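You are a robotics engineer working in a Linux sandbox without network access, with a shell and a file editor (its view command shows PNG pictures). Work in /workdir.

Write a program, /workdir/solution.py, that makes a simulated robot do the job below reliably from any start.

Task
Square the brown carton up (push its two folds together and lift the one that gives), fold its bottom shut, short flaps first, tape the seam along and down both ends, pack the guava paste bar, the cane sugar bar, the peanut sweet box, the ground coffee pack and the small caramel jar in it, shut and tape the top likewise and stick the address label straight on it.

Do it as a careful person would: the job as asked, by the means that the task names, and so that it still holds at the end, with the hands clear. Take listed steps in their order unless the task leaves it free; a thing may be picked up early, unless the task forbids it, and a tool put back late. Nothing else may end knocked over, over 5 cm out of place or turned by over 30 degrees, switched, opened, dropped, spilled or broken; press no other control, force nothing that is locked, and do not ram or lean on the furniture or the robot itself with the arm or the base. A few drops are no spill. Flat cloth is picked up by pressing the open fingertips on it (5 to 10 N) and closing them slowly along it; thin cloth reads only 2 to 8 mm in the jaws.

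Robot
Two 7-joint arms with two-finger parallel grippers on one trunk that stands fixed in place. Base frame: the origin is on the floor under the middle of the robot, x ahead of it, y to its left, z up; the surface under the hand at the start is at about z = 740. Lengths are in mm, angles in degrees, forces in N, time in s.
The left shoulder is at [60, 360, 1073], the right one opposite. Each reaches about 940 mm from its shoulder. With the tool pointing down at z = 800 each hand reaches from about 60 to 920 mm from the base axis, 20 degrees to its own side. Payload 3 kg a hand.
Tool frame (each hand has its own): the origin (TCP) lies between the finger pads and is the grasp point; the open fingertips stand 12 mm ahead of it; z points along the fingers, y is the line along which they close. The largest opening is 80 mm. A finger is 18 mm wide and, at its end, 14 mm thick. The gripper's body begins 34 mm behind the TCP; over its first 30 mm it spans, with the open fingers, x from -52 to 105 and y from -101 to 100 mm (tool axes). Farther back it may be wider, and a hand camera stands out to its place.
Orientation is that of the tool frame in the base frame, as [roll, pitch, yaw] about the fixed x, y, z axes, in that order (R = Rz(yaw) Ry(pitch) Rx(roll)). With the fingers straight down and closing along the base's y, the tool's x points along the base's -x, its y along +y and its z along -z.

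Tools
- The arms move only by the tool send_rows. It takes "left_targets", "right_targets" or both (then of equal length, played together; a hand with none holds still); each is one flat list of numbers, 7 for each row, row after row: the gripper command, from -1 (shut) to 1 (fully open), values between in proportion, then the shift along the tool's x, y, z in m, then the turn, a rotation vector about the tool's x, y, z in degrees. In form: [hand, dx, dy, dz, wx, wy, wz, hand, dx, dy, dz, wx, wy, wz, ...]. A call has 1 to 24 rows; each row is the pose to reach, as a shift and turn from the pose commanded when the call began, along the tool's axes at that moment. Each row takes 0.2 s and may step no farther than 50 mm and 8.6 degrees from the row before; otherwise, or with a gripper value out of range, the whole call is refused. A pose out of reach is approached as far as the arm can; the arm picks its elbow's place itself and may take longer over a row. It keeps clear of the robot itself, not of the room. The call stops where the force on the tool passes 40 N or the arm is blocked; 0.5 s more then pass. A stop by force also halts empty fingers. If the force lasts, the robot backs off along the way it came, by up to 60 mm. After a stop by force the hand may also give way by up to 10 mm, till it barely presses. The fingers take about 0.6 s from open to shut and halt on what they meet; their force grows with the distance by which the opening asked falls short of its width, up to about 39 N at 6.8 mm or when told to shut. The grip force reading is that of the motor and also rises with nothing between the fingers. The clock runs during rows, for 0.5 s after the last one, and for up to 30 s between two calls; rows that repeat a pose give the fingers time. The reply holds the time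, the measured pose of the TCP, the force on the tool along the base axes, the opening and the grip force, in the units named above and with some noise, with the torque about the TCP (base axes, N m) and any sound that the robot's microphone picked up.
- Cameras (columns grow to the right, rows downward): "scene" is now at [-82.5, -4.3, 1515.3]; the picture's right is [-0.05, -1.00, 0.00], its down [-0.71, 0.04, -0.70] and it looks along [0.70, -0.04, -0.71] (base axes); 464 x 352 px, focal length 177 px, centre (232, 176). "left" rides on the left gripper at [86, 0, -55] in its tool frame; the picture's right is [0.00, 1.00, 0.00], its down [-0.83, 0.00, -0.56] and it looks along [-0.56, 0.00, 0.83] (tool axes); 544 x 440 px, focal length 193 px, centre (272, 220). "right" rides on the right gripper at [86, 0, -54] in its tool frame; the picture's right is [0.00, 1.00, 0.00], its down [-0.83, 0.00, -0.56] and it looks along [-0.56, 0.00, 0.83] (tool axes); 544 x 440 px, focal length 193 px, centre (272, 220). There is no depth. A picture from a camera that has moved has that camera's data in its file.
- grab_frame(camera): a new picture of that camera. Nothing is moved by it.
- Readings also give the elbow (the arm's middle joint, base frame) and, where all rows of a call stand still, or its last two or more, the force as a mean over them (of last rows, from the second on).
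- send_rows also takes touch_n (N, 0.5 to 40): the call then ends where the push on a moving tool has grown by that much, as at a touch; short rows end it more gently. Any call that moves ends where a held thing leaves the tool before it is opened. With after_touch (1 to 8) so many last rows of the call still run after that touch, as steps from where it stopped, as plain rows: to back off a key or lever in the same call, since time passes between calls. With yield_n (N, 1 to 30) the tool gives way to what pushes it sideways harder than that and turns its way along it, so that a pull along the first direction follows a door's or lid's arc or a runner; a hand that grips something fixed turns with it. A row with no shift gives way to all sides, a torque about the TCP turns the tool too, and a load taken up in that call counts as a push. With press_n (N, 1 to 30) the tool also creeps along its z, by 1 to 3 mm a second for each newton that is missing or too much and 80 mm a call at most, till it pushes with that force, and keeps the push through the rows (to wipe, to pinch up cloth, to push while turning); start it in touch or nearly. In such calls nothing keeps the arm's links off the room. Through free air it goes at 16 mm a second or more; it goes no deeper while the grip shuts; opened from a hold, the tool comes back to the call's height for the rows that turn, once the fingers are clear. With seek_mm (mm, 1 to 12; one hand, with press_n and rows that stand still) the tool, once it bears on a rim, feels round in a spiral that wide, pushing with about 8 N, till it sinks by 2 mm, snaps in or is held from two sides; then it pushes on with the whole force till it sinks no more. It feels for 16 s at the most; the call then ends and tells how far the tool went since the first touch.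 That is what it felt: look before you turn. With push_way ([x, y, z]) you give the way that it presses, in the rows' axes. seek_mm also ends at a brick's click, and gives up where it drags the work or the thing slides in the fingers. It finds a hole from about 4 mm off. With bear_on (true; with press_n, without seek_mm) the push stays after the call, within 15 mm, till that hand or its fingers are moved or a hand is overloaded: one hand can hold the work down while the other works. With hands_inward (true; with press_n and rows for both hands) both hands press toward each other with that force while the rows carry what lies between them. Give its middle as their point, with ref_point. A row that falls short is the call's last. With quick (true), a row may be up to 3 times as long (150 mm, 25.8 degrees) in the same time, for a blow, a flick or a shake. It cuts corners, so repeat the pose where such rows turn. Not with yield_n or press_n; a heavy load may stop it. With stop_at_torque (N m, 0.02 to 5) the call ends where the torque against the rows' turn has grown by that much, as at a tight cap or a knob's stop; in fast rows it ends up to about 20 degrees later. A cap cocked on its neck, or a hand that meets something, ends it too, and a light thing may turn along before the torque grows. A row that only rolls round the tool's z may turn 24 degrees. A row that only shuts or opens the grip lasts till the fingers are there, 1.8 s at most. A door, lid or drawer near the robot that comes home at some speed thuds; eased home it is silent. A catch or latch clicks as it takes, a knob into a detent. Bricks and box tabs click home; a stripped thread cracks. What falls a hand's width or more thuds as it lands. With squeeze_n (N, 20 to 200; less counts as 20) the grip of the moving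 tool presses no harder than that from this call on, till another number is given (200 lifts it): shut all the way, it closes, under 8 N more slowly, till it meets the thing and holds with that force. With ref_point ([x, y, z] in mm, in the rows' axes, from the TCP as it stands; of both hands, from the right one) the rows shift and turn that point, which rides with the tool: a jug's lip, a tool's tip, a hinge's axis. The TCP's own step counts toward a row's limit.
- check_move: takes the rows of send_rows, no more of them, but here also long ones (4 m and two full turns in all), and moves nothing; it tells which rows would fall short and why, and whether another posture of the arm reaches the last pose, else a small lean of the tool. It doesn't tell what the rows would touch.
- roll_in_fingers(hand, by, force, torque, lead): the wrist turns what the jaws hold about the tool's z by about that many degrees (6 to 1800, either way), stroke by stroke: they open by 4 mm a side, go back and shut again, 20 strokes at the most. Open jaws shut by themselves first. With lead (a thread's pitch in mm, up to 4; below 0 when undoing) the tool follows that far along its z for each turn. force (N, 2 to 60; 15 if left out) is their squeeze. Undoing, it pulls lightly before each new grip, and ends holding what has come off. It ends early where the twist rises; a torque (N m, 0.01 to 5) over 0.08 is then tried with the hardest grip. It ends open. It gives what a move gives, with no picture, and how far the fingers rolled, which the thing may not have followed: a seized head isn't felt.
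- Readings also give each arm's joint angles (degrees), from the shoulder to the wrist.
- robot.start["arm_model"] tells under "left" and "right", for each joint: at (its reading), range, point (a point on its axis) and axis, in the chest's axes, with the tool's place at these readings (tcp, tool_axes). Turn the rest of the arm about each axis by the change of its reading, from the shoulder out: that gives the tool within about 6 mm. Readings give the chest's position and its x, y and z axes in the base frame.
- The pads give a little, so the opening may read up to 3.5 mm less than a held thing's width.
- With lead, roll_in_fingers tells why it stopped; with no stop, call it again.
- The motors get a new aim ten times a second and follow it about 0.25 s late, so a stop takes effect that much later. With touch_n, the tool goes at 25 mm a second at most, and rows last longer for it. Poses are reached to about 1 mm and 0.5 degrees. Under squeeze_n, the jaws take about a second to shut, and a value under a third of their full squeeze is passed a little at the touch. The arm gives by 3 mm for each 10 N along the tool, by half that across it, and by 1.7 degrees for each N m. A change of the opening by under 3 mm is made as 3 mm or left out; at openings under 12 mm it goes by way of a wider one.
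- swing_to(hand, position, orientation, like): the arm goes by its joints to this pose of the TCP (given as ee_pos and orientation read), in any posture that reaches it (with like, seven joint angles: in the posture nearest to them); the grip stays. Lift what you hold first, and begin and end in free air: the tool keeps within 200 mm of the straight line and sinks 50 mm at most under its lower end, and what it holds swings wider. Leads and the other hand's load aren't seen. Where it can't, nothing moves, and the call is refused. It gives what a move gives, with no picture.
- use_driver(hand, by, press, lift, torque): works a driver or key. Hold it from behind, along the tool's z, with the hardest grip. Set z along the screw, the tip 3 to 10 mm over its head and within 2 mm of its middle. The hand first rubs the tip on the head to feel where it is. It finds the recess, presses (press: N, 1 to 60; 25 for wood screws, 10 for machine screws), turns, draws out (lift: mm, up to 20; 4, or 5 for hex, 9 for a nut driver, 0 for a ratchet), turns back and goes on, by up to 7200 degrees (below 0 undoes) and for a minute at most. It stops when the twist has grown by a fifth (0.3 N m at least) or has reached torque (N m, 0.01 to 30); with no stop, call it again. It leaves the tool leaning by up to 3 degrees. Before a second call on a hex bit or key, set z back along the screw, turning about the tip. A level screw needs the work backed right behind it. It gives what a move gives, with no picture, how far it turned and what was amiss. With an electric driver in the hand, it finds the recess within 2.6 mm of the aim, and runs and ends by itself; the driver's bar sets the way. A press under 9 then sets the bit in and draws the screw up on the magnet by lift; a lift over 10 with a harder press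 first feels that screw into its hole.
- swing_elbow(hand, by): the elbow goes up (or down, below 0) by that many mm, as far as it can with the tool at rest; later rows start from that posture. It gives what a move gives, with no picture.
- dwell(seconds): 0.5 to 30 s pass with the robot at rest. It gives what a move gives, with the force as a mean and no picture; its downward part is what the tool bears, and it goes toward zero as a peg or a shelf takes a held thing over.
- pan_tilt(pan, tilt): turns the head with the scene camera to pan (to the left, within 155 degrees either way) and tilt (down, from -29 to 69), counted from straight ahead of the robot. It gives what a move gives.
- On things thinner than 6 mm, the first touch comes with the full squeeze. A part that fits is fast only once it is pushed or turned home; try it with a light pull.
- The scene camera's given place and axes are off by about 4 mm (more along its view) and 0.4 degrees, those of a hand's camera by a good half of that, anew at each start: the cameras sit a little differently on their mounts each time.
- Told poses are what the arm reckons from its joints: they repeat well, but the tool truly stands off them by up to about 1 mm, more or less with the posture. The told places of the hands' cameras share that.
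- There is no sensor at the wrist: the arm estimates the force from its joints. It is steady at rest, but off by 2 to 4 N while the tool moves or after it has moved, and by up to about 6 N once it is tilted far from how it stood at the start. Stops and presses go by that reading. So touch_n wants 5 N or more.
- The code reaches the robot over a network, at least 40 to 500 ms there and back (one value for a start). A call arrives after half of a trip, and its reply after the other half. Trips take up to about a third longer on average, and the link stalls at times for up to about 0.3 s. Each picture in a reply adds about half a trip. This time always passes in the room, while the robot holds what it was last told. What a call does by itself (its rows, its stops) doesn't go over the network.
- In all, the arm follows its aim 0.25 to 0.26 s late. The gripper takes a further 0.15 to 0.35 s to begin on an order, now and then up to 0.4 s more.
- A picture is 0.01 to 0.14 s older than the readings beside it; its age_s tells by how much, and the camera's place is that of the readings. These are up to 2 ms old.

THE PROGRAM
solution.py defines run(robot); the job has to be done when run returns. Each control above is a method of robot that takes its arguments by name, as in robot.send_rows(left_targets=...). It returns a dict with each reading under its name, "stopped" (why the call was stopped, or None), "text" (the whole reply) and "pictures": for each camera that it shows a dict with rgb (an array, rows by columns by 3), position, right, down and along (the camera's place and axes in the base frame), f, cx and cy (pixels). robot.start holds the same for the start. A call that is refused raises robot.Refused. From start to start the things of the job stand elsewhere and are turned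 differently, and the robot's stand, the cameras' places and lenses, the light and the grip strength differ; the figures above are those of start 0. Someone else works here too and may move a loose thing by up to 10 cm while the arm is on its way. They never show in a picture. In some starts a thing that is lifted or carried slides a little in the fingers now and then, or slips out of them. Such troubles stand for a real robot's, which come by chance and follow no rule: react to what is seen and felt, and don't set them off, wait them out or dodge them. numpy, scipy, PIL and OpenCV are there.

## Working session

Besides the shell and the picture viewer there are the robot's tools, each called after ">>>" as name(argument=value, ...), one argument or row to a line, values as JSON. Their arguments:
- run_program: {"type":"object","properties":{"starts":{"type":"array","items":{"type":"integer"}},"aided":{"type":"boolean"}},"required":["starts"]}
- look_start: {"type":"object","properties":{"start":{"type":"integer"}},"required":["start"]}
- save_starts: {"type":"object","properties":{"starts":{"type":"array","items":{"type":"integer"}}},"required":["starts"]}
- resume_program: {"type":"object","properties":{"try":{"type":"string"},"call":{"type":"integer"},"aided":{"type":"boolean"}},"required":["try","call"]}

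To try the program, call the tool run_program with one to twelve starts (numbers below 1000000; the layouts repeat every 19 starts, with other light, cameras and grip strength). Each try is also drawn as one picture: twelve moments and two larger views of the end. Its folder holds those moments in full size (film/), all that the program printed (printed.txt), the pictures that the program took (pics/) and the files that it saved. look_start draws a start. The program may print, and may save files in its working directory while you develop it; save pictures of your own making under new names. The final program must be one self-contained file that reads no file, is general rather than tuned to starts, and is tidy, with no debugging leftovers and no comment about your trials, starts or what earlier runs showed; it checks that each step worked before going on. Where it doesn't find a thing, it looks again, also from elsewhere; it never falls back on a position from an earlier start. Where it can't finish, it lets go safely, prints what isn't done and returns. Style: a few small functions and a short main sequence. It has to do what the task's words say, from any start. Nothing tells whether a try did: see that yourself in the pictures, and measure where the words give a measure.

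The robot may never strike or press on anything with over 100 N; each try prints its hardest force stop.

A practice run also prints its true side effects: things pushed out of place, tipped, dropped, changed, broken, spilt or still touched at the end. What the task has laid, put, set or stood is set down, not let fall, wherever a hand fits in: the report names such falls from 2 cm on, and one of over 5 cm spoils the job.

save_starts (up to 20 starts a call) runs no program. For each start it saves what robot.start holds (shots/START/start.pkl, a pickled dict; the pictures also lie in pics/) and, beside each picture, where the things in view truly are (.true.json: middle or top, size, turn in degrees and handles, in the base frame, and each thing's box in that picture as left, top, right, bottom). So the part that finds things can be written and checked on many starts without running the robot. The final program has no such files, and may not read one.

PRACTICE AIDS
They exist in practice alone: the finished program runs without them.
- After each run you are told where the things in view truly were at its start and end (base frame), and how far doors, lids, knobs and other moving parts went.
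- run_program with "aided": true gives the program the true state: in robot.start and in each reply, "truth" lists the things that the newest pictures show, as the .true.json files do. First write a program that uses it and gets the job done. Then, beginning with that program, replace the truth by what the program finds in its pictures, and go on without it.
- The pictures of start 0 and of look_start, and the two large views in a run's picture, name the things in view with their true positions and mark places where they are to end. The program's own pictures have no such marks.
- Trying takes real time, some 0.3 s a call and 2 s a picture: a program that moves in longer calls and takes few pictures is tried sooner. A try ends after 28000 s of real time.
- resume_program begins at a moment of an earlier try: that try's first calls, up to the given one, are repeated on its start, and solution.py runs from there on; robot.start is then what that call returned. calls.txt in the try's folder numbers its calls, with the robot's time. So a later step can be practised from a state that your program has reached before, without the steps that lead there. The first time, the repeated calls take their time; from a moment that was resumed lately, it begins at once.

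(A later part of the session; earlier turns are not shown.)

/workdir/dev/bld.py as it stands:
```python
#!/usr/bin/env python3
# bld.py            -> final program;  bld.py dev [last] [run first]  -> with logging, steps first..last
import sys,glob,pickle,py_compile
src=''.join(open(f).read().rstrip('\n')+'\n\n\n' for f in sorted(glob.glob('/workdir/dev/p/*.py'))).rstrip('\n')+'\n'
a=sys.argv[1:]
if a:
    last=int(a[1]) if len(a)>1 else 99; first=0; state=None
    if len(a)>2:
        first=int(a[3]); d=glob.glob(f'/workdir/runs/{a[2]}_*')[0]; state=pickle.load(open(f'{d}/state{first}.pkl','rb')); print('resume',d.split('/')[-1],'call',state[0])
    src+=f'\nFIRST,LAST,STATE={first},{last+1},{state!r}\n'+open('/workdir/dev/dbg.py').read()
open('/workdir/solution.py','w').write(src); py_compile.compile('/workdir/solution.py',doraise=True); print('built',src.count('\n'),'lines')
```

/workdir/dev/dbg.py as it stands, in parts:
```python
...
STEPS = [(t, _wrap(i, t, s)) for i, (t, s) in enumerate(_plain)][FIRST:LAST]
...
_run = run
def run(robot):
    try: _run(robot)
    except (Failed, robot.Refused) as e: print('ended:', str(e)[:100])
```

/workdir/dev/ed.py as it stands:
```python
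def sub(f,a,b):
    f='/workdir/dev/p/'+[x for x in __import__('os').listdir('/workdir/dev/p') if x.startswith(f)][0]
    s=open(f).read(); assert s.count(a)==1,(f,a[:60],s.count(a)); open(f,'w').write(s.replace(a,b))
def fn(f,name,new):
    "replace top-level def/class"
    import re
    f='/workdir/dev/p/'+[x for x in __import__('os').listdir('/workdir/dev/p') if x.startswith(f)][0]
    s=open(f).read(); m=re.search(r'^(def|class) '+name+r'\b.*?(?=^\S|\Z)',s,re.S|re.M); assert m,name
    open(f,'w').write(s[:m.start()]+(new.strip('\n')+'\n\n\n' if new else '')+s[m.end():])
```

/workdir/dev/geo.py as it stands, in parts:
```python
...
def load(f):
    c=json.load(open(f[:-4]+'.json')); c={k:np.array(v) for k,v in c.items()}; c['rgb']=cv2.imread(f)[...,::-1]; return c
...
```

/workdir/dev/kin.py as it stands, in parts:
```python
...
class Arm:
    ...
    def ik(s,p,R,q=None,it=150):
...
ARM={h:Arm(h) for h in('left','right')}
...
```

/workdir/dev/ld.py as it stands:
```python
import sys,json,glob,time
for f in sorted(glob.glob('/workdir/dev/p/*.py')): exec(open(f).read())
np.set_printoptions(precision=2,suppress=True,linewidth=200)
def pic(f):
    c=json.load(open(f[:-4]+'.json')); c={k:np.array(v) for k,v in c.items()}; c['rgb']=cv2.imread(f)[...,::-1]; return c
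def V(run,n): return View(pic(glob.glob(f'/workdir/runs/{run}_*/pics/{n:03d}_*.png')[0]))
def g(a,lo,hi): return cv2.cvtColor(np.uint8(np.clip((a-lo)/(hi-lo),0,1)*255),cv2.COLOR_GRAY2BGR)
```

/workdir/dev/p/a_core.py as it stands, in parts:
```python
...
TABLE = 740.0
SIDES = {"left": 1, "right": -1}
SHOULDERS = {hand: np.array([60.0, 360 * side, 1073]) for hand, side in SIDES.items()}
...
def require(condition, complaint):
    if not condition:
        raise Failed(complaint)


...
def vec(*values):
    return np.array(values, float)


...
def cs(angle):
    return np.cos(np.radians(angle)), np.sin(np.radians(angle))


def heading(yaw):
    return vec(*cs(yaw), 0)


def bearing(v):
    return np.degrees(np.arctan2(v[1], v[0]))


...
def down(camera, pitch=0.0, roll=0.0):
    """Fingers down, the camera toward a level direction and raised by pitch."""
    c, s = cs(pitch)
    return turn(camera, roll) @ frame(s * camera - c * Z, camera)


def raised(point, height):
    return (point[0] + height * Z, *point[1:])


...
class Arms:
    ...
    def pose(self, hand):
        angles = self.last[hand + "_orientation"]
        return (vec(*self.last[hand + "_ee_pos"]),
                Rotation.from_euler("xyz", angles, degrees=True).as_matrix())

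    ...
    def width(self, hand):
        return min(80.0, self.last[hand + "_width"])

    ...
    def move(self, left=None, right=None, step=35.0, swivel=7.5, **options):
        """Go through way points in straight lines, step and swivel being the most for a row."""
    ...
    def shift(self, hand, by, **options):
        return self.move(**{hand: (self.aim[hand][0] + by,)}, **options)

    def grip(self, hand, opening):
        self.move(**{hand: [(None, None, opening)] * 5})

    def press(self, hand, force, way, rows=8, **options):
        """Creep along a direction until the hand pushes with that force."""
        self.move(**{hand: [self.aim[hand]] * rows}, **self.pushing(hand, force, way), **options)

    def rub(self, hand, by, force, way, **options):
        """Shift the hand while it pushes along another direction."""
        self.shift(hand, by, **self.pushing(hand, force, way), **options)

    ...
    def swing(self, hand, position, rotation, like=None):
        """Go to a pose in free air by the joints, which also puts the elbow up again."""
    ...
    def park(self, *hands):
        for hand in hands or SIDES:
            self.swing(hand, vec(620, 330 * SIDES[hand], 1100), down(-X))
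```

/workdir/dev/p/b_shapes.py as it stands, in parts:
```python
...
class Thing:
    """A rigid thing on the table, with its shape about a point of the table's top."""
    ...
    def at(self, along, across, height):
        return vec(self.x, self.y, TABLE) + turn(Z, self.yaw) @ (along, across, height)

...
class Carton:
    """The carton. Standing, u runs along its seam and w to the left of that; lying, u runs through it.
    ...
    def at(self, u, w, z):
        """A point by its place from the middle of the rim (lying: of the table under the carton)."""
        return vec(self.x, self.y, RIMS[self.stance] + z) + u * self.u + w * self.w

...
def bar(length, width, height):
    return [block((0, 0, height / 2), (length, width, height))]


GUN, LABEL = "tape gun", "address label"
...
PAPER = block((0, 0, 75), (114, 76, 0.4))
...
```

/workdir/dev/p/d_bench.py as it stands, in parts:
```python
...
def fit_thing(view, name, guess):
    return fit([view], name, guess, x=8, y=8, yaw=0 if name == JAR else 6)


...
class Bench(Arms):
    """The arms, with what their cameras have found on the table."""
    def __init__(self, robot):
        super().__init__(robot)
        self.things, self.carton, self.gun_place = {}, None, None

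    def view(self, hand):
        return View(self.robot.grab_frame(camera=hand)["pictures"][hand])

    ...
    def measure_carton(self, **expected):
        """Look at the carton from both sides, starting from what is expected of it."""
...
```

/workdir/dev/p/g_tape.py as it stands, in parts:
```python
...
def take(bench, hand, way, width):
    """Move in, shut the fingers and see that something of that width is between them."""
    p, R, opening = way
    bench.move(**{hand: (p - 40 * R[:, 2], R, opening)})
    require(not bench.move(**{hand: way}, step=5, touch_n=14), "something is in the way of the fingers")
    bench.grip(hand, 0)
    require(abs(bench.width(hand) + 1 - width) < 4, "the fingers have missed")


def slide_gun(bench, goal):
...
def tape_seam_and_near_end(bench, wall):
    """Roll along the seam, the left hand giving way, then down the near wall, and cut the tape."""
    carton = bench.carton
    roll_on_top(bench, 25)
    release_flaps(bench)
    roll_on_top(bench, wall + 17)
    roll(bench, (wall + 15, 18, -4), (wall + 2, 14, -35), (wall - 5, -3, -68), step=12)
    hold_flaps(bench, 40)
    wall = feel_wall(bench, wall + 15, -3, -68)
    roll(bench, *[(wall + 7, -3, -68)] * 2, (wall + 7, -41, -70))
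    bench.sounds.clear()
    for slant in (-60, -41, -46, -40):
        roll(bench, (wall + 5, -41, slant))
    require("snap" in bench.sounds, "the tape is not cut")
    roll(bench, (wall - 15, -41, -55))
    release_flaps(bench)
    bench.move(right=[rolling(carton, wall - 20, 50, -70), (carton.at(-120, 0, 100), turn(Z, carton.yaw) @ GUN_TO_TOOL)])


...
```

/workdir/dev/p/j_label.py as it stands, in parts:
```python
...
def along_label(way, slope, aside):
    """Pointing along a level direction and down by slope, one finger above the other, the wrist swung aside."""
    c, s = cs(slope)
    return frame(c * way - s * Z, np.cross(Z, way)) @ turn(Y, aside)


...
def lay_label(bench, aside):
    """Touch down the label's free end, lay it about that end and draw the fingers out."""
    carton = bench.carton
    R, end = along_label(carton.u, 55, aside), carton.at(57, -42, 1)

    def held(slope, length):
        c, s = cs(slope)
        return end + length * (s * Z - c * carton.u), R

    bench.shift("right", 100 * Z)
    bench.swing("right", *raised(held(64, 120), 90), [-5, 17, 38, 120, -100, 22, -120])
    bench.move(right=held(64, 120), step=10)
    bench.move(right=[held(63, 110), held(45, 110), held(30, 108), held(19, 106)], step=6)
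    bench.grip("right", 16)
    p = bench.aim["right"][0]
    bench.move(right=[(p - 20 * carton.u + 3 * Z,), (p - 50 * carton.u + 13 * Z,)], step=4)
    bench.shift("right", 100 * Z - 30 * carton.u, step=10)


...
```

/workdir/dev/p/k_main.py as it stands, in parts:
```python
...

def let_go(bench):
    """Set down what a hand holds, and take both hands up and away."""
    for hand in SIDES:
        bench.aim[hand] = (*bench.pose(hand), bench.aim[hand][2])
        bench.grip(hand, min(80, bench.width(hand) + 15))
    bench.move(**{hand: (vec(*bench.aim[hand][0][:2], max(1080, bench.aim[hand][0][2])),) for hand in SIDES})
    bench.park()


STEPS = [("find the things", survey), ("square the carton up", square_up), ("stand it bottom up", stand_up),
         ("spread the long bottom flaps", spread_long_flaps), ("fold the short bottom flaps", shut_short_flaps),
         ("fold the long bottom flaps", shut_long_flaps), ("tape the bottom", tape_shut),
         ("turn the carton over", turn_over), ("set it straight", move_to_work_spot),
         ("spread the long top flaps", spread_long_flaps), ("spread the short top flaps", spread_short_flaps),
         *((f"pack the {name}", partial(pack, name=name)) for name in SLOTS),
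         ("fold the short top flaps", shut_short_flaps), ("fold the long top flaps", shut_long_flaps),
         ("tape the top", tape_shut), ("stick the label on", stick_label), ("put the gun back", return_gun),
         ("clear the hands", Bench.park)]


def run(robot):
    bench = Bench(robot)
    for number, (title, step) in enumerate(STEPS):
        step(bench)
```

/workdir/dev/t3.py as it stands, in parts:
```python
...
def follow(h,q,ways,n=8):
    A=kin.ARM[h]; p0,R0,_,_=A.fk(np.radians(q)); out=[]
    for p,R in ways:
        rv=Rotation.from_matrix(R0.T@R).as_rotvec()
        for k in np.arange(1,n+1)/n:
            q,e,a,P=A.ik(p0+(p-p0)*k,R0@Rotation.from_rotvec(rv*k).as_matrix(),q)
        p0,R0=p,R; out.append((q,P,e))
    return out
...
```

```bash
cd /workdir/dev; sed -i 's/for slant in (-60, -41, -46, -40)/for slant in (-60, -52, -46, -40)/' p/g_tape.py; cat ../runs/102_start0/log.txt | cut -c1-220; ls ../runs/102_start0/pics
```

```text
STEP 19 stick the label on n=369 t=824
  370 t827 lookouts>swing r[620 -330 1100] F[0 -1 -1] w39.8 q[-2 1 5 113 0 66 3]
FIT 371 address  1.00 692 -484 0 | err -3.0 1.2 0.2 tilt 0
  372 t830 approach>swing r[563 -561 984] F[0 1 1] w39.8 q[-31 7 -5 132 76 61 -16]
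  373 t832 take_label>approach r[562 -560 894] F[-1 1 0] w29.8
FIT 374 address  1.00 695 -483 -0 | err 0.0 2.2 -0.4 tilt 0
  375 t834 stick_label>take_label r[610 -482 826] F[0 -1 -1] w29.8
  376 t836 stick_label>take_label r[645 -482 826] F[-1 -2 -1] w29.8
  377 t838 take_label>grip r[645 -482 837] F[-7 2 24] w1.2
  378 t840 stick_label>take_label r[646 -482 852] F[1 1 -1] w0.2
  379 t843 stick_label>take_label r[608 -482 964] F[-1 -1 0] w0.2
  380 t844 stick_label>lay_label r[608 -482 1066] F[-2 -2 1] w0.2
  381 t844 lay_label>swing r[608 -482 1066] F[-2 -2 1] w0.2 q[-23 -2 -1 132 76 54 -2]
  382 t847 lay_label>swing r[608 -274 1134] F[-1 -1 -1] w0.2
  383 t847 lay_label>swing r[608 -274 1134] F[-1 -1 -1] w0.2 q[-10 -15 14 137 85 35 13]
FAIL 19 stick the label on Refused it found no way there; nothing moved @ stick_label>lay_label>swing>call>call>f>call>_answer
    btf=90 ftf=90 ltf=90 lw=88 rtf=90
429_right.json
429_right.png
431_right.json
431_right.png
434_right.json
434_right.png
444_scene.json
444_scene.png
445_left.json
445_left.png
446_right.json
446_right.png
```

View /workdir/runs/102_start0/film.png

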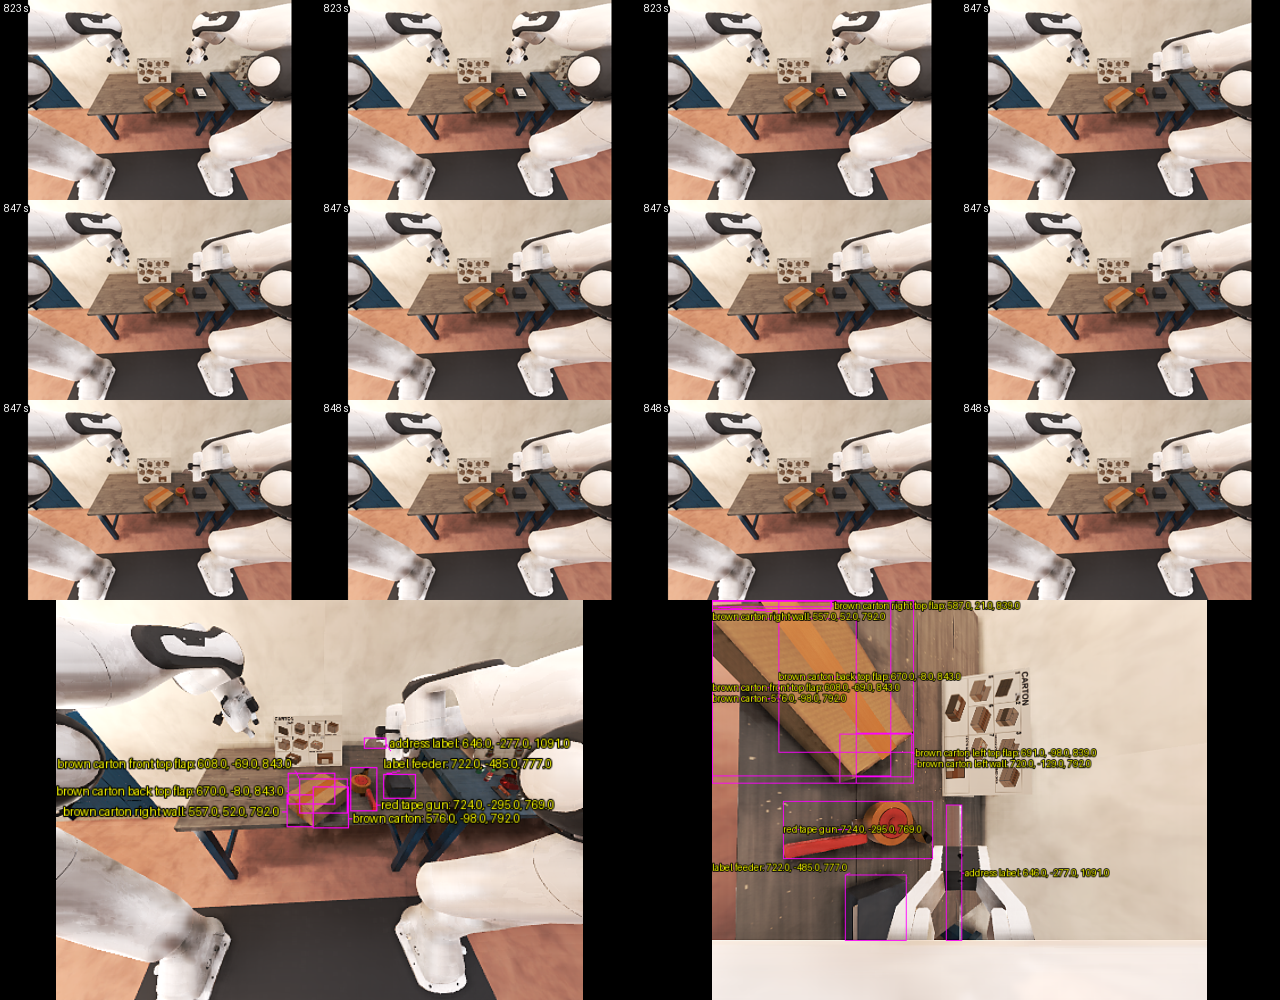

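```bash
cd /workdir/dev; cat > t6.py <<'E'
import ps
from t3 import *
L=json.load(open('lay.json')); A=kin.ARM['right']; lo,hi=np.degrees(A.rng.T)
like=np.array([-25,20,0,115,80,55,-14.])
f=lambda o:(round(min(np.minimum(q-lo,hi-q).min() for q,_,_ in o)),round(max(e for _,_,e in o)))
for k,y in (('0',-30),('2',-118),('4',66),('5',-50),('7',66),('8',-30),('15',66),('14',-118)):
    lab=Thing(*L[k]['label'],None); h=heading(lab.yaw); az=lab.yaw-bearing(lab.at(0,0,0)-SHOULDERS['right'])
    a=np.interp(az,(-10,46),(48,16))
    R=along_label(h,40,a); p=lab.at(-48,0,86); back=-35*h
    q,e,_,_=A.ik(p+back+140*Z,R,like)
    c=Carton(628,y,-45+.07*(y+30),'upright'); end=c.at(57,-42,1)
    for sl in (55,65):
      R2=along_label(c.u,sl,a)
      held=lambda s,l:(end+l*(cs(s)[1]*Z-cs(s)[0]*c.u),R2)
      top=held(64,120)[0]+100*Z
      o=follow('right',q,[(vec(640,-350,1060),along_label(heading(-20),85,0)),(top,along_label(c.u,sl,0)),(top,R2),held(64,120),held(19,106),(held(19,106)[0]-80*c.u+113*Z,R2)],10)
      print('  ',k,round(a),sl,*[np.int32(o[i][0]) for i in (1,2,4,5)],f(o))
E
time python3 t6.py
```

```text
   0 36 55 [ 106   81 -100  114   62   67  118] [ 113   98 -100  128  108   58  105] [121  98 -77 126 120  38 108] [129  73 -83 130  90  26 118] (0, 26)
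   0 36 65 [  97   97 -112  107   77   92  118] [ 110   98 -103  128  110   69  108] [119  98 -80 128 124  49 109] [129  82 -89 130  99  44 118] (0, 14)
   2 31 55 [ 101   96 -107  118   70   79  118] [ 111   96 -100  134  101   58  106] [120  98 -77 133 115  42 111] [131  86 -90 136  95  41 118] (0, 29)
   2 31 65 [ 100   84 -105  116   66   80  118] [ 107   98 -105  133  104   72  108] [118  98 -80 134 119  53 111] [128  78 -91 136  93  44 118] (0, 12)
   4 41 55 [ 103   90 -104  102   70   76  118] [114  88 -95 119 111  47 100] [119  97 -77 116 126  34 101] [129  89 -87 121 105  36 114] (0, 28)
   4 41 65 [ 101   81 -101  100   68   79  118] [113  81 -95 118 109  52 102] [117  90 -77 117 127  40 100] [128  83 -87 122 107  41 114] (0, 27)
   5 48 55 [ 106   79 -100  116   61   66  118] [115  97 -97 134 125  54  93] [121  98 -75 129 143  36  90] [132  87 -85 134 119  32 102] (0, 26)
   5 48 65 [  98   93 -109  109   74   89  118] [113  93 -99 134 124  62  97] [121  98 -77 132 143  47  96] [131  91 -89 136 121  45 108] (0, 13)
   7 48 55 [ 103   90 -104  102   70   76  118] [115  88 -94 121 122  46  91] [119  98 -77 117 140  34  90] [129  86 -85 122 118  31 102] (0, 28)
   7 48 65 [ 102   81 -101  100   68   79  118] [114  77 -92 120 118  47  93] [116  87 -75 118 139  37  87] [128  76 -84 122 118  33 101] (0, 27)
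   8 16 55 [ 105   84 -101  114   65   70  117] [111  84 -98 120  76  57 117] [108  63 -66 125  78  18 117] [125  63 -84 130  73  31 117] (1, 36)
   8 16 65 [  96   98 -112  107   78   93  118] [ 104   98 -108  117   90   81  118] [111  73 -75 123  86  39 118] [124  73 -91 127  80  52 118] (0, 27)
   15 16 55 [ 103   91 -105  102   71   77  118] [ 109   91 -101  110   83   63  118] [106  63 -63 116  74  17 118] [124  63 -81 122  72  31 118] (0, 36)
   15 16 65 [ 101   82 -102  100   70   80  118] [ 107   82 -100  108   81   67  118] [108  68 -70 114  81  34 118] [123  68 -86 119  78  46 118] (1, 30)
   14 26 55 [ 101   96 -107  118   70   79  118] [ 110   96 -101  131   94   61  110] [119  98 -78 132 107  45 117] [128  69 -86 137  82  29 118] (0, 15)
   14 26 65 [ 100   85 -105  116   67   80  118] [ 106   97 -106  130   98   74  111] [117  98 -82 133 111  56 115] [127  67 -89 136  84  38 118] (0, 12)
real	0m17.215s
user	0m17.206s
sys	0m0.088s
```

```bash
cd /workdir/dev; python3 - <<'E'
from ed import sub,fn
sub('j','''    bench.shift("right", 100 * Z)
    bench.swing("right", *raised(held(64, 120), 90)''','''    bench.shift("right", 100 * Z)
    bench.swing("right", vec(640, -300, 1080), down(-Y))
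    bench.swing("right", *raised(held(64, 120), 90)''')
E
./bld.py dev 99 100 19
```

```text
resume 100_start0 call 369
built 1265 lines
```

>>> resume_program(
  try="100_start0",
  call=369,
  aided=true,
)

```text
start 0: the program ran to its end; ended at 927 s after 45 calls; force stops 0; side effects: none; picture: runs/103_start0/film.png
truly, at the start (base frame, mm): guava paste bar middle [575.0, 258.0, 756.0], turned -54.0 degrees; brown carton inside top [665.0, 75.0, 828.0], turned -90.0 degrees; cane sugar bar middle [755.0, 309.0, 754.0], turned -83.0 degrees; peanut sweet box middle [847.0, 295.0, 757.0], turned 52.0 degrees; ground coffee pack middle [794.0, 488.0, 759.0], turned 75.0 degrees; small caramel jar middle [665.0, 386.0, 770.0], turned -84.0 degrees; address label middle [695.0, -485.0, 815.0], turned -90.0 degrees; brown carton back bottom flap middle [616.0, -95.0, 752.0], turned to 0.0 degrees (shut 90.0, open 0.0); brown carton right bottom flap middle [620.0, -130.0, 745.0], turned to -0.0 degrees (shut 90.0, open 0.0); brown carton back wall middle [710.0, -95.0, 752.0], turned to 178.0 degrees (shut 90.0, open 0.0); brown carton front bottom flap middle [616.0, 75.0, 742.0], turned to 0.0 degrees (shut 90.0, open 0.0); brown carton left bottom flap middle [620.0, 110.0, 749.0], turned to 0.0 degrees (shut 90.0, open 0.0); brown carton left wall middle [710.0, 110.0, 749.0], turned to 2.0 degrees (shut 90.0, open 0.0); brown carton back top flap middle [804.0, -95.0, 752.0], turned to 0.0 degrees (shut 90.0, open 0.0); red tape gun middle [724.0, -316.0, 769.0], turned 2.0 degrees; brown carton front top flap middle [804.0, 75.0, 742.0], turned to 0.0 degrees (shut 90.0, open 0.0)
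truly, at the end (base frame, mm): brown carton middle [455.0, 68.0, 792.0], turned 118.0 degrees; brown carton inside top [531.0, 109.0, 748.0], turned 118.0 degrees; address label middle [492.0, 91.0, 845.0], turned -152.0 degrees; brown carton right top flap middle [494.0, 181.0, 839.0], turned to 90.0 degrees (shut 90.0, open 0.0); brown carton back top flap middle [568.0, 133.0, 843.0], turned to 90.2 degrees (shut 90.0, open 0.0); brown carton back wall middle [606.0, 153.0, 792.0], turned to 91.6 degrees (shut 90.0, open 0.0); red tape gun middle [725.0, -314.0, 769.0], turned 2.0 degrees; brown carton right wall middle [473.0, 218.0, 792.0], turned to 88.4 degrees (shut 90.0, open 0.0); label feeder middle [722.0, -485.0, 777.0], turned -90.0 degrees; brown carton front top flap middle [493.0, 88.0, 843.0], turned to 90.2 degrees (shut 90.0, open 0.0); brown carton left top flap middle [566.0, 41.0, 839.0], turned to 90.0 degrees (shut 90.0, open 0.0); brown carton left wall middle [587.0, 3.0, 792.0], turned to 88.4 degrees (shut 90.0, open 0.0)
truly, parts that move: brown carton back bottom flap turns from 90 (shut) to 0 (open) degrees: 0 at the start, 0 to 0 on the way, 0 at the end; brown carton right bottom flap turns from 90 (shut) to 0 (open) degrees: -0 at the start, -0 to -0 on the way, -0 at the end; brown carton back wall turns from 90 (shut) to 0 (open) degrees: 178 at the start, 91.6 to 178 on the way, 91.6 at the end; brown carton front bottom flap turns from 90 (shut) to 0 (open) degrees: 0 at the start, 0 to 90 on the way, 90 at the end; brown carton left bottom flap turns from 90 (shut) to 0 (open) degrees: 0 at the start, 0 to 0 on the way, 0 at the end; brown carton left wall turns from 90 (shut) to 0 (open) degrees: 2 at the start, 2 to 88.4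 on the way, 88.4 at the end; brown carton back top flap turns from 90 (shut) to 0 (open) degrees: 0 at the start, 0 to 90.3 on the way, 90.2 at the end; brown carton front top flap turns from 90 (shut) to 0 (open) degrees: 0 at the start, 0 to 90.3 on the way, 90.2 at the end
```

```bash
cd /workdir/dev; tail -n +10 ../runs/103_start0/log.txt | cut -c1-150; ls ../runs/103_start0/film
```

```text
  378 t840 stick_label>take_label r[646 -483 853] F[1 1 -1] w0.2
  379 t843 stick_label>take_label r[608 -483 966] F[-1 -1 0] w0.2
  380 t844 stick_label>lay_label r[608 -483 1066] F[-2 -2 0] w0.2
  381 t848 lay_label>swing r[640 -300 1080] F[0 -1 -2] w0.2 q[-8 6 15 110 -2 64 -83]
  382 t852 lay_label>swing r[610 -68 1042] F[0 0 0] w0.2 q[-5 6 32 126 -84 20 -132]
  383 t854 stick_label>lay_label r[610 -69 951] F[-2 0 0] w0.2
  384 t858 stick_label>lay_label r[579 -34 878] F[-1 -2 -6] w0.2
  385 t861 lay_label>grip r[578 -33 879] F[-2 -1 0] w16.4
  386 t864 stick_label>lay_label r[545 5 892] F[-2 0 -2] w16.4
  387 t867 stick_label>lay_label r[525 27 991] F[-2 -1 -1] w16.4
  388 t870 rub_label>swing r[634 -95 983] F[1 0 -2] w16.4 q[29 19 -5 106 2 54 -18]
  389 t872 stick_label>rub_label r[636 -99 867] F[0 -1 -1] w20.4
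  390 t874 rub_label>press r[637 -99 858] F[-2 -3 5] w20.4
  391 t877 stick_label>rub_label r[579 -33 858] F[2 -4 5] w19.8
  392 t878 stick_label>rub_label r[576 -32 874] F[0 -1 0] w20.4
  393 t879 stick_label>rub_label r[651 -83 866] F[0 0 1] w20.4
  394 t882 rub_label>press r[652 -84 857] F[-3 -2 6] w20.4
  395 t884 stick_label>rub_label r[594 -17 857] F[4 -4 7] w20.0
  396 t885 stick_label>rub_label r[592 -16 874] F[0 1 -1] w20.4
  397 t887 stick_label>rub_label r[619 -113 866] F[1 -2 -1] w20.4
  398 t889 rub_label>press r[619 -113 844] F[0 -1 -1] w20.4
  399 t892 stick_label>rub_label r[561 -47 830] F[2 -4 5] w19.8
  400 t893 stick_label>rub_label r[559 -46 846] F[0 0 -1] w20.4
  401 t894 stick_label>rub_label r[558 -46 966] F[1 -2 0] w20.4
STEP 20 put the gun back n=401 t=894
  402 t897 lookouts>swing r[620 -329 1100] F[0 0 -1] w20.4 q[5 1 -2 113 0 66 3]
FIT 403 tape gun 0.84 630 -316 3 | err -0.5 -1.0 0.6 tilt 0
  404 t903 approach>swing r[681 -314 1005] F[-1 1 -1] w20.4 q[-5 17 10 107 -4 57 -176]
  405 t905 slide_gun>approach r[680 -314 915] F[1 0 -2] w40.2
FIT 406 tape gun 0.86 629 -317 1 | err -2.0 -2.0 -0.9 tilt 0
  407 t907 slide_gun>take r[680 -316 826] F[-1 -1 0] w40.2
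  408 t909 slide_gun>take r[679 -316 785] F[-1 0 1] w40.2
  409 t911 take>grip r[679 -316 785] F[0 0 0] w21.8
  410 t914 return_gun>slide_gun r[679 -334 785] F[0 0 -2] w21.8
  411 t916 slide_gun>grip r[680 -334 785] F[0 0 0] w39.8
  412 t918 return_gun>slide_gun r[679 -334 936] F[0 0 0] w39.8
STEP 21 clear the hands n=412 t=918
  413 t921 park>swing l[620 330 1100] F[1 2 0] w80.0 q[18 1 -15 113 0 66 3]
  414 t926 park>swing r[620 -330 1100] F[1 -1 -1] w39.8 q[5 1 -2 113 0 66 3]
00_823s.png
01_823s.png
02_867s.png
03_867s.png
04_867s.png
05_867s.png
06_913s.png
07_913s.png
08_913s.png
09_913s.png
10_927s.png
11_927s.png
```

View /workdir/runs/103_start0/film.png

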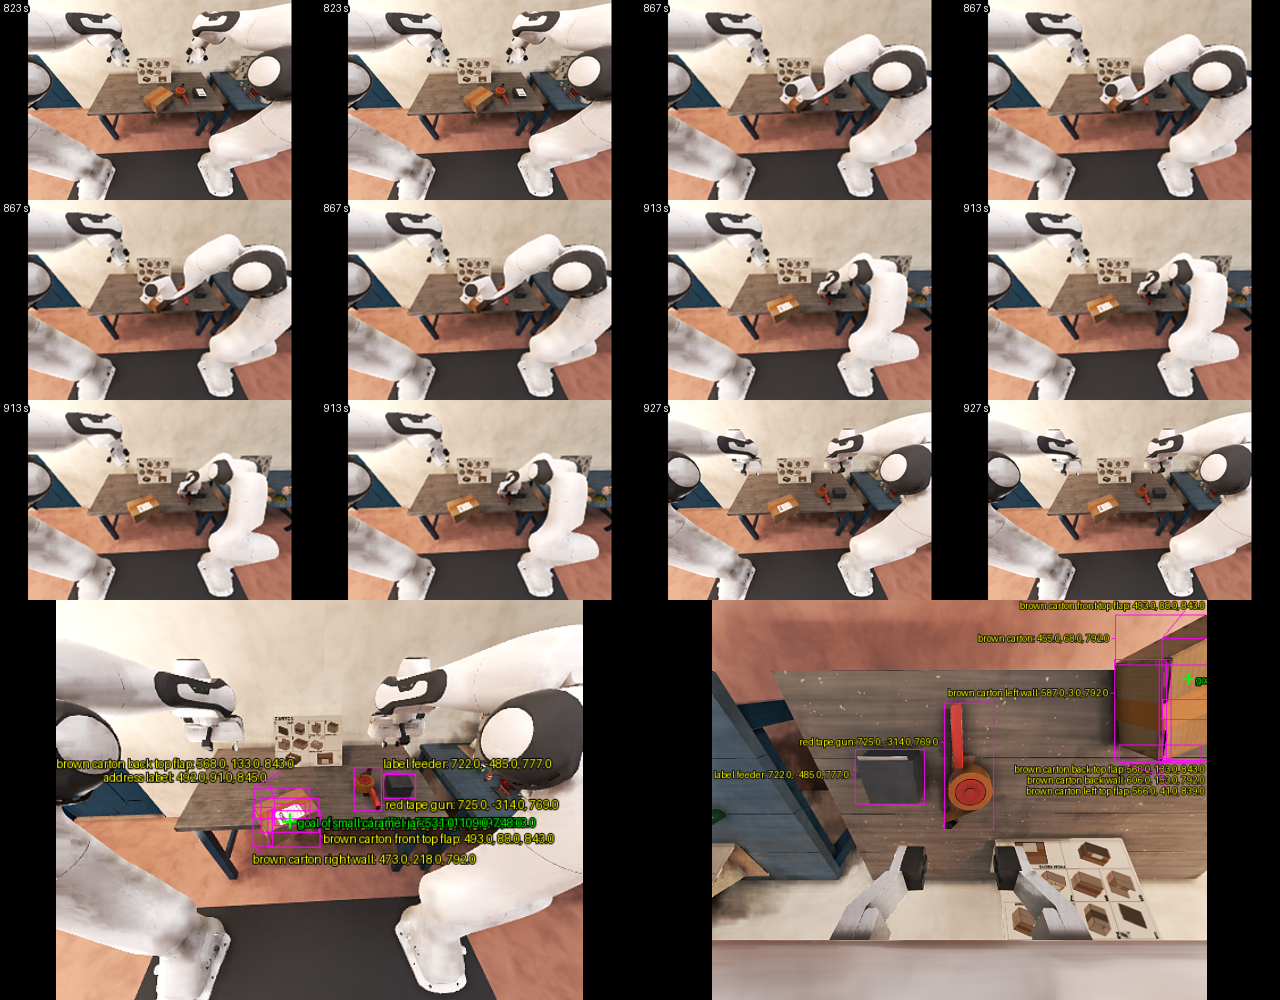

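```bash
cd /workdir/dev
python3 - <<'E'
from ed import sub,fn
fn('j','rub_label','''
def rub_label(bench):
    """Wipe along the label with the fingertips' edges, which slide without dragging the carton."""
    carton = bench.carton
    R = down(carton.u, 30)
    bench.swing("right", carton.at(48, -42, 140), R)
    for opening in (12, 44):
        bench.move(right=(carton.at(50, -42, 27), R, opening))
        bench.press("right", 8, -Z)
        bench.rub("right", -102 * carton.u, 8, -Z, step=10)
        bench.shift("right", 20 * Z)
    bench.shift("right", 120 * Z)
''')
E
./bld.py dev 19 100 19
```

```text
resume 100_start0 call 369
built 1266 lines
```

>>> resume_program(
  try="100_start0",
  call=369,
  aided=true,
)

```text
start 0: the program ran to its end; ended at 887 s after 28 calls; force stops 0; side effects: none; picture: runs/104_start0/film.png
truly, at the start (base frame, mm): guava paste bar middle [575.0, 258.0, 756.0], turned -54.0 degrees; brown carton inside top [665.0, 75.0, 828.0], turned -90.0 degrees; cane sugar bar middle [755.0, 309.0, 754.0], turned -83.0 degrees; peanut sweet box middle [847.0, 295.0, 757.0], turned 52.0 degrees; ground coffee pack middle [794.0, 488.0, 759.0], turned 75.0 degrees; small caramel jar middle [665.0, 386.0, 770.0], turned -84.0 degrees; address label middle [695.0, -485.0, 815.0], turned -90.0 degrees; brown carton back bottom flap middle [616.0, -95.0, 752.0], turned to 0.0 degrees (shut 90.0, open 0.0); brown carton right bottom flap middle [620.0, -130.0, 745.0], turned to -0.0 degrees (shut 90.0, open 0.0); brown carton back wall middle [710.0, -95.0, 752.0], turned to 178.0 degrees (shut 90.0, open 0.0); brown carton front bottom flap middle [616.0, 75.0, 742.0], turned to 0.0 degrees (shut 90.0,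 open 0.0); brown carton left bottom flap middle [620.0, 110.0, 749.0], turned to 0.0 degrees (shut 90.0, open 0.0); brown carton left wall middle [710.0, 110.0, 749.0], turned to 2.0 degrees (shut 90.0, open 0.0); brown carton back top flap middle [804.0, -95.0, 752.0], turned to 0.0 degrees (shut 90.0, open 0.0); red tape gun middle [724.0, -316.0, 769.0], turned 2.0 degrees; brown carton front top flap middle [804.0, 75.0, 742.0], turned to 0.0 degrees (shut 90.0, open 0.0)
truly, at the end (base frame, mm): brown carton middle [463.0, 49.0, 792.0], turned 121.0 degrees; brown carton inside top [538.0, 93.0, 748.0], turned 121.0 degrees; address label middle [500.0, 75.0, 845.0], turned -150.0 degrees; brown carton left top flap middle [576.0, 26.0, 839.0], turned to 90.0 degrees (shut 90.0, open 0.0); brown carton front top flap middle [500.0, 71.0, 843.0], turned to 90.2 degrees (shut 90.0, open 0.0); brown carton left wall middle [599.0, -10.0, 792.0], turned to 88.4 degrees (shut 90.0, open 0.0); brown carton back top flap middle [573.0, 119.0, 843.0], turned to 90.2 degrees (shut 90.0, open 0.0); brown carton right top flap middle [498.0, 163.0, 839.0], turned to 90.0 degrees (shut 90.0, open 0.0); brown carton back wall middle [610.0, 141.0, 792.0], turned to 91.6 degrees (shut 90.0, open 0.0); brown carton right wall middle [475.0, 200.0, 792.0], turned to 88.4 degrees (shut 90.0, open 0.0); red tape gun middle [724.0, -295.0, 769.0], turned 2.0 degrees
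truly, parts that move: brown carton back bottom flap turns from 90 (shut) to 0 (open) degrees: 0 at the start, 0 to 0 on the way, 0 at the end; brown carton right bottom flap turns from 90 (shut) to 0 (open) degrees: -0 at the start, -0 to -0 on the way, -0 at the end; brown carton back wall turns from 90 (shut) to 0 (open) degrees: 178 at the start, 91.6 to 178 on the way, 91.6 at the end; brown carton front bottom flap turns from 90 (shut) to 0 (open) degrees: 0 at the start, 0 to 0 on the way, 0 at the end; brown carton left bottom flap turns from 90 (shut) to 0 (open) degrees: 0 at the start, 0 to 0 on the way, 0 at the end; brown carton left wall turns from 90 (shut) to 0 (open) degrees: 2 at the start, 2 to 88.4 on the way, 88.4 at the end; brown carton back top flap turns from 90 (shut) to 0 (open) degrees: 0 at the start, 0 to 90.3 on the way, 90.2 at the end; brown carton front top flap turns from 90 (shut) to 0 (open) degrees: 0 at the start, 0 to 90.3 on the way, 90.2 at the end
```

```bash
cd /workdir/dev
python3 - <<'E'
from ed import sub,fn
fn('j','rub_label','''
def press_label_on(bench):
    """Dab it all over, since rubbing would drag the carton along."""
    carton = bench.carton
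    R = down(-carton.u)
    bench.swing("right", carton.at(48, -42, 140), R)
    for opening, first in ((10, 47), (44, -47)):
        for u in np.linspace(first, -first, 6):
            bench.move(right=[(carton.at(u, -42, 24), R, opening)] * 2)
            bench.press("right", 8, -Z, rows=7)
            bench.shift("right", 12 * Z)
    bench.shift("right", 120 * Z)


def check_label(bench):
    carton = bench.carton
    bench.swing("right", carton.at(0, -42, 200) - 40 * X, down(-X))
    x, y, z = carton.at(0, -42, 2)
    label, share = fit_thing(bench.view("right"), LABEL, Thing(x, y, carton.yaw, bar(114, 76, z - TABLE)[:0] + [
        PAPER._replace(middle=(z - TABLE) * Z)]))
    require(share > 0.85, "the label is not on the carton")
    require(abs(label.yaw - carton.yaw) < 6, "the label is not straight")
''')
sub('j','''bar(114, 76, z - TABLE)[:0] + [
        PAPER._replace(middle=(z - TABLE) * Z)]))''','''[PAPER._replace(middle=(z - TABLE) * Z)]))''')
sub('j','''    rub_label(bench)
''','''    press_label_on(bench)
    check_label(bench)
''')

# holding and letting go
sub('d','self.things, self.carton, self.gun_place = {}, None, None','self.things, self.carton, self.gun_place, self.taken = {}, None, None, None')
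sub('g','''    bench.grip(hand, 0)
    require(abs(bench.width(hand) + 1 - width) < 4, "the fingers have missed")
''','''    bench.grip(hand, 0)
    require(abs(bench.width(hand) + 1 - width) < 4, "the fingers have missed")
    bench.taken = (hand, way)
''')
fn('k','let_go','''
def let_go(bench):
    """Put what a hand still holds back where it was taken, and bring both hands up and away."""
    for hand in SIDES:
        p, R = bench.pose(hand)
        bench.aim[hand] = (p, R, bench.aim[hand][2])
        holds = bench.aim[hand][2] == 0 and bench.width(hand) > 15
        if not holds:
            bench.grip(hand, max(bench.aim[hand][2], 30))
        bench.move(**{hand: [(p - 30 * R[:, 2] + 10 * Z,), (vec(*(p - 30 * R[:, 2])[:2], max(1080, p[2] + 20)),)]}, step=15)
        if holds:
            p, R, opening = bench.taken[1]
            bench.swing(hand, vec(*p[:2], 1080), R)
            bench.move(**{hand: (p + 30 * Z,)})
            bench.move(**{hand: (p,)}, step=5, touch_n=8)
            bench.grip(hand, opening)
            bench.shift(hand, 200 * Z)
        bench.park(hand)


def attempt(bench, title, step):
    """Do a step, and after trouble look at the carton afresh and do it again. True once it is done."""
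    for tries in range(4):
        try:
            if tries:
                let_go(bench)
                if bench.carton and bench.carton.stance != "lying":
                    bench.measure_carton()
            step(bench)
            return True
        except (Failed, bench.robot.Refused) as trouble:
            print(f"Trouble at '{title}': {trouble}")
    return False
''')
fn('k','run','''
def run(robot):
    bench = Bench(robot)
    for number, (title, step) in enumerate(STEPS):
        if not attempt(bench, title, step):
            print("Not done: " + "; ".join(title for title, _ in STEPS[number:-1]))
            attempt(bench, "let go", let_go)
            return
''')
E
./bld.py dev
```

```text
built 1305 lines
```

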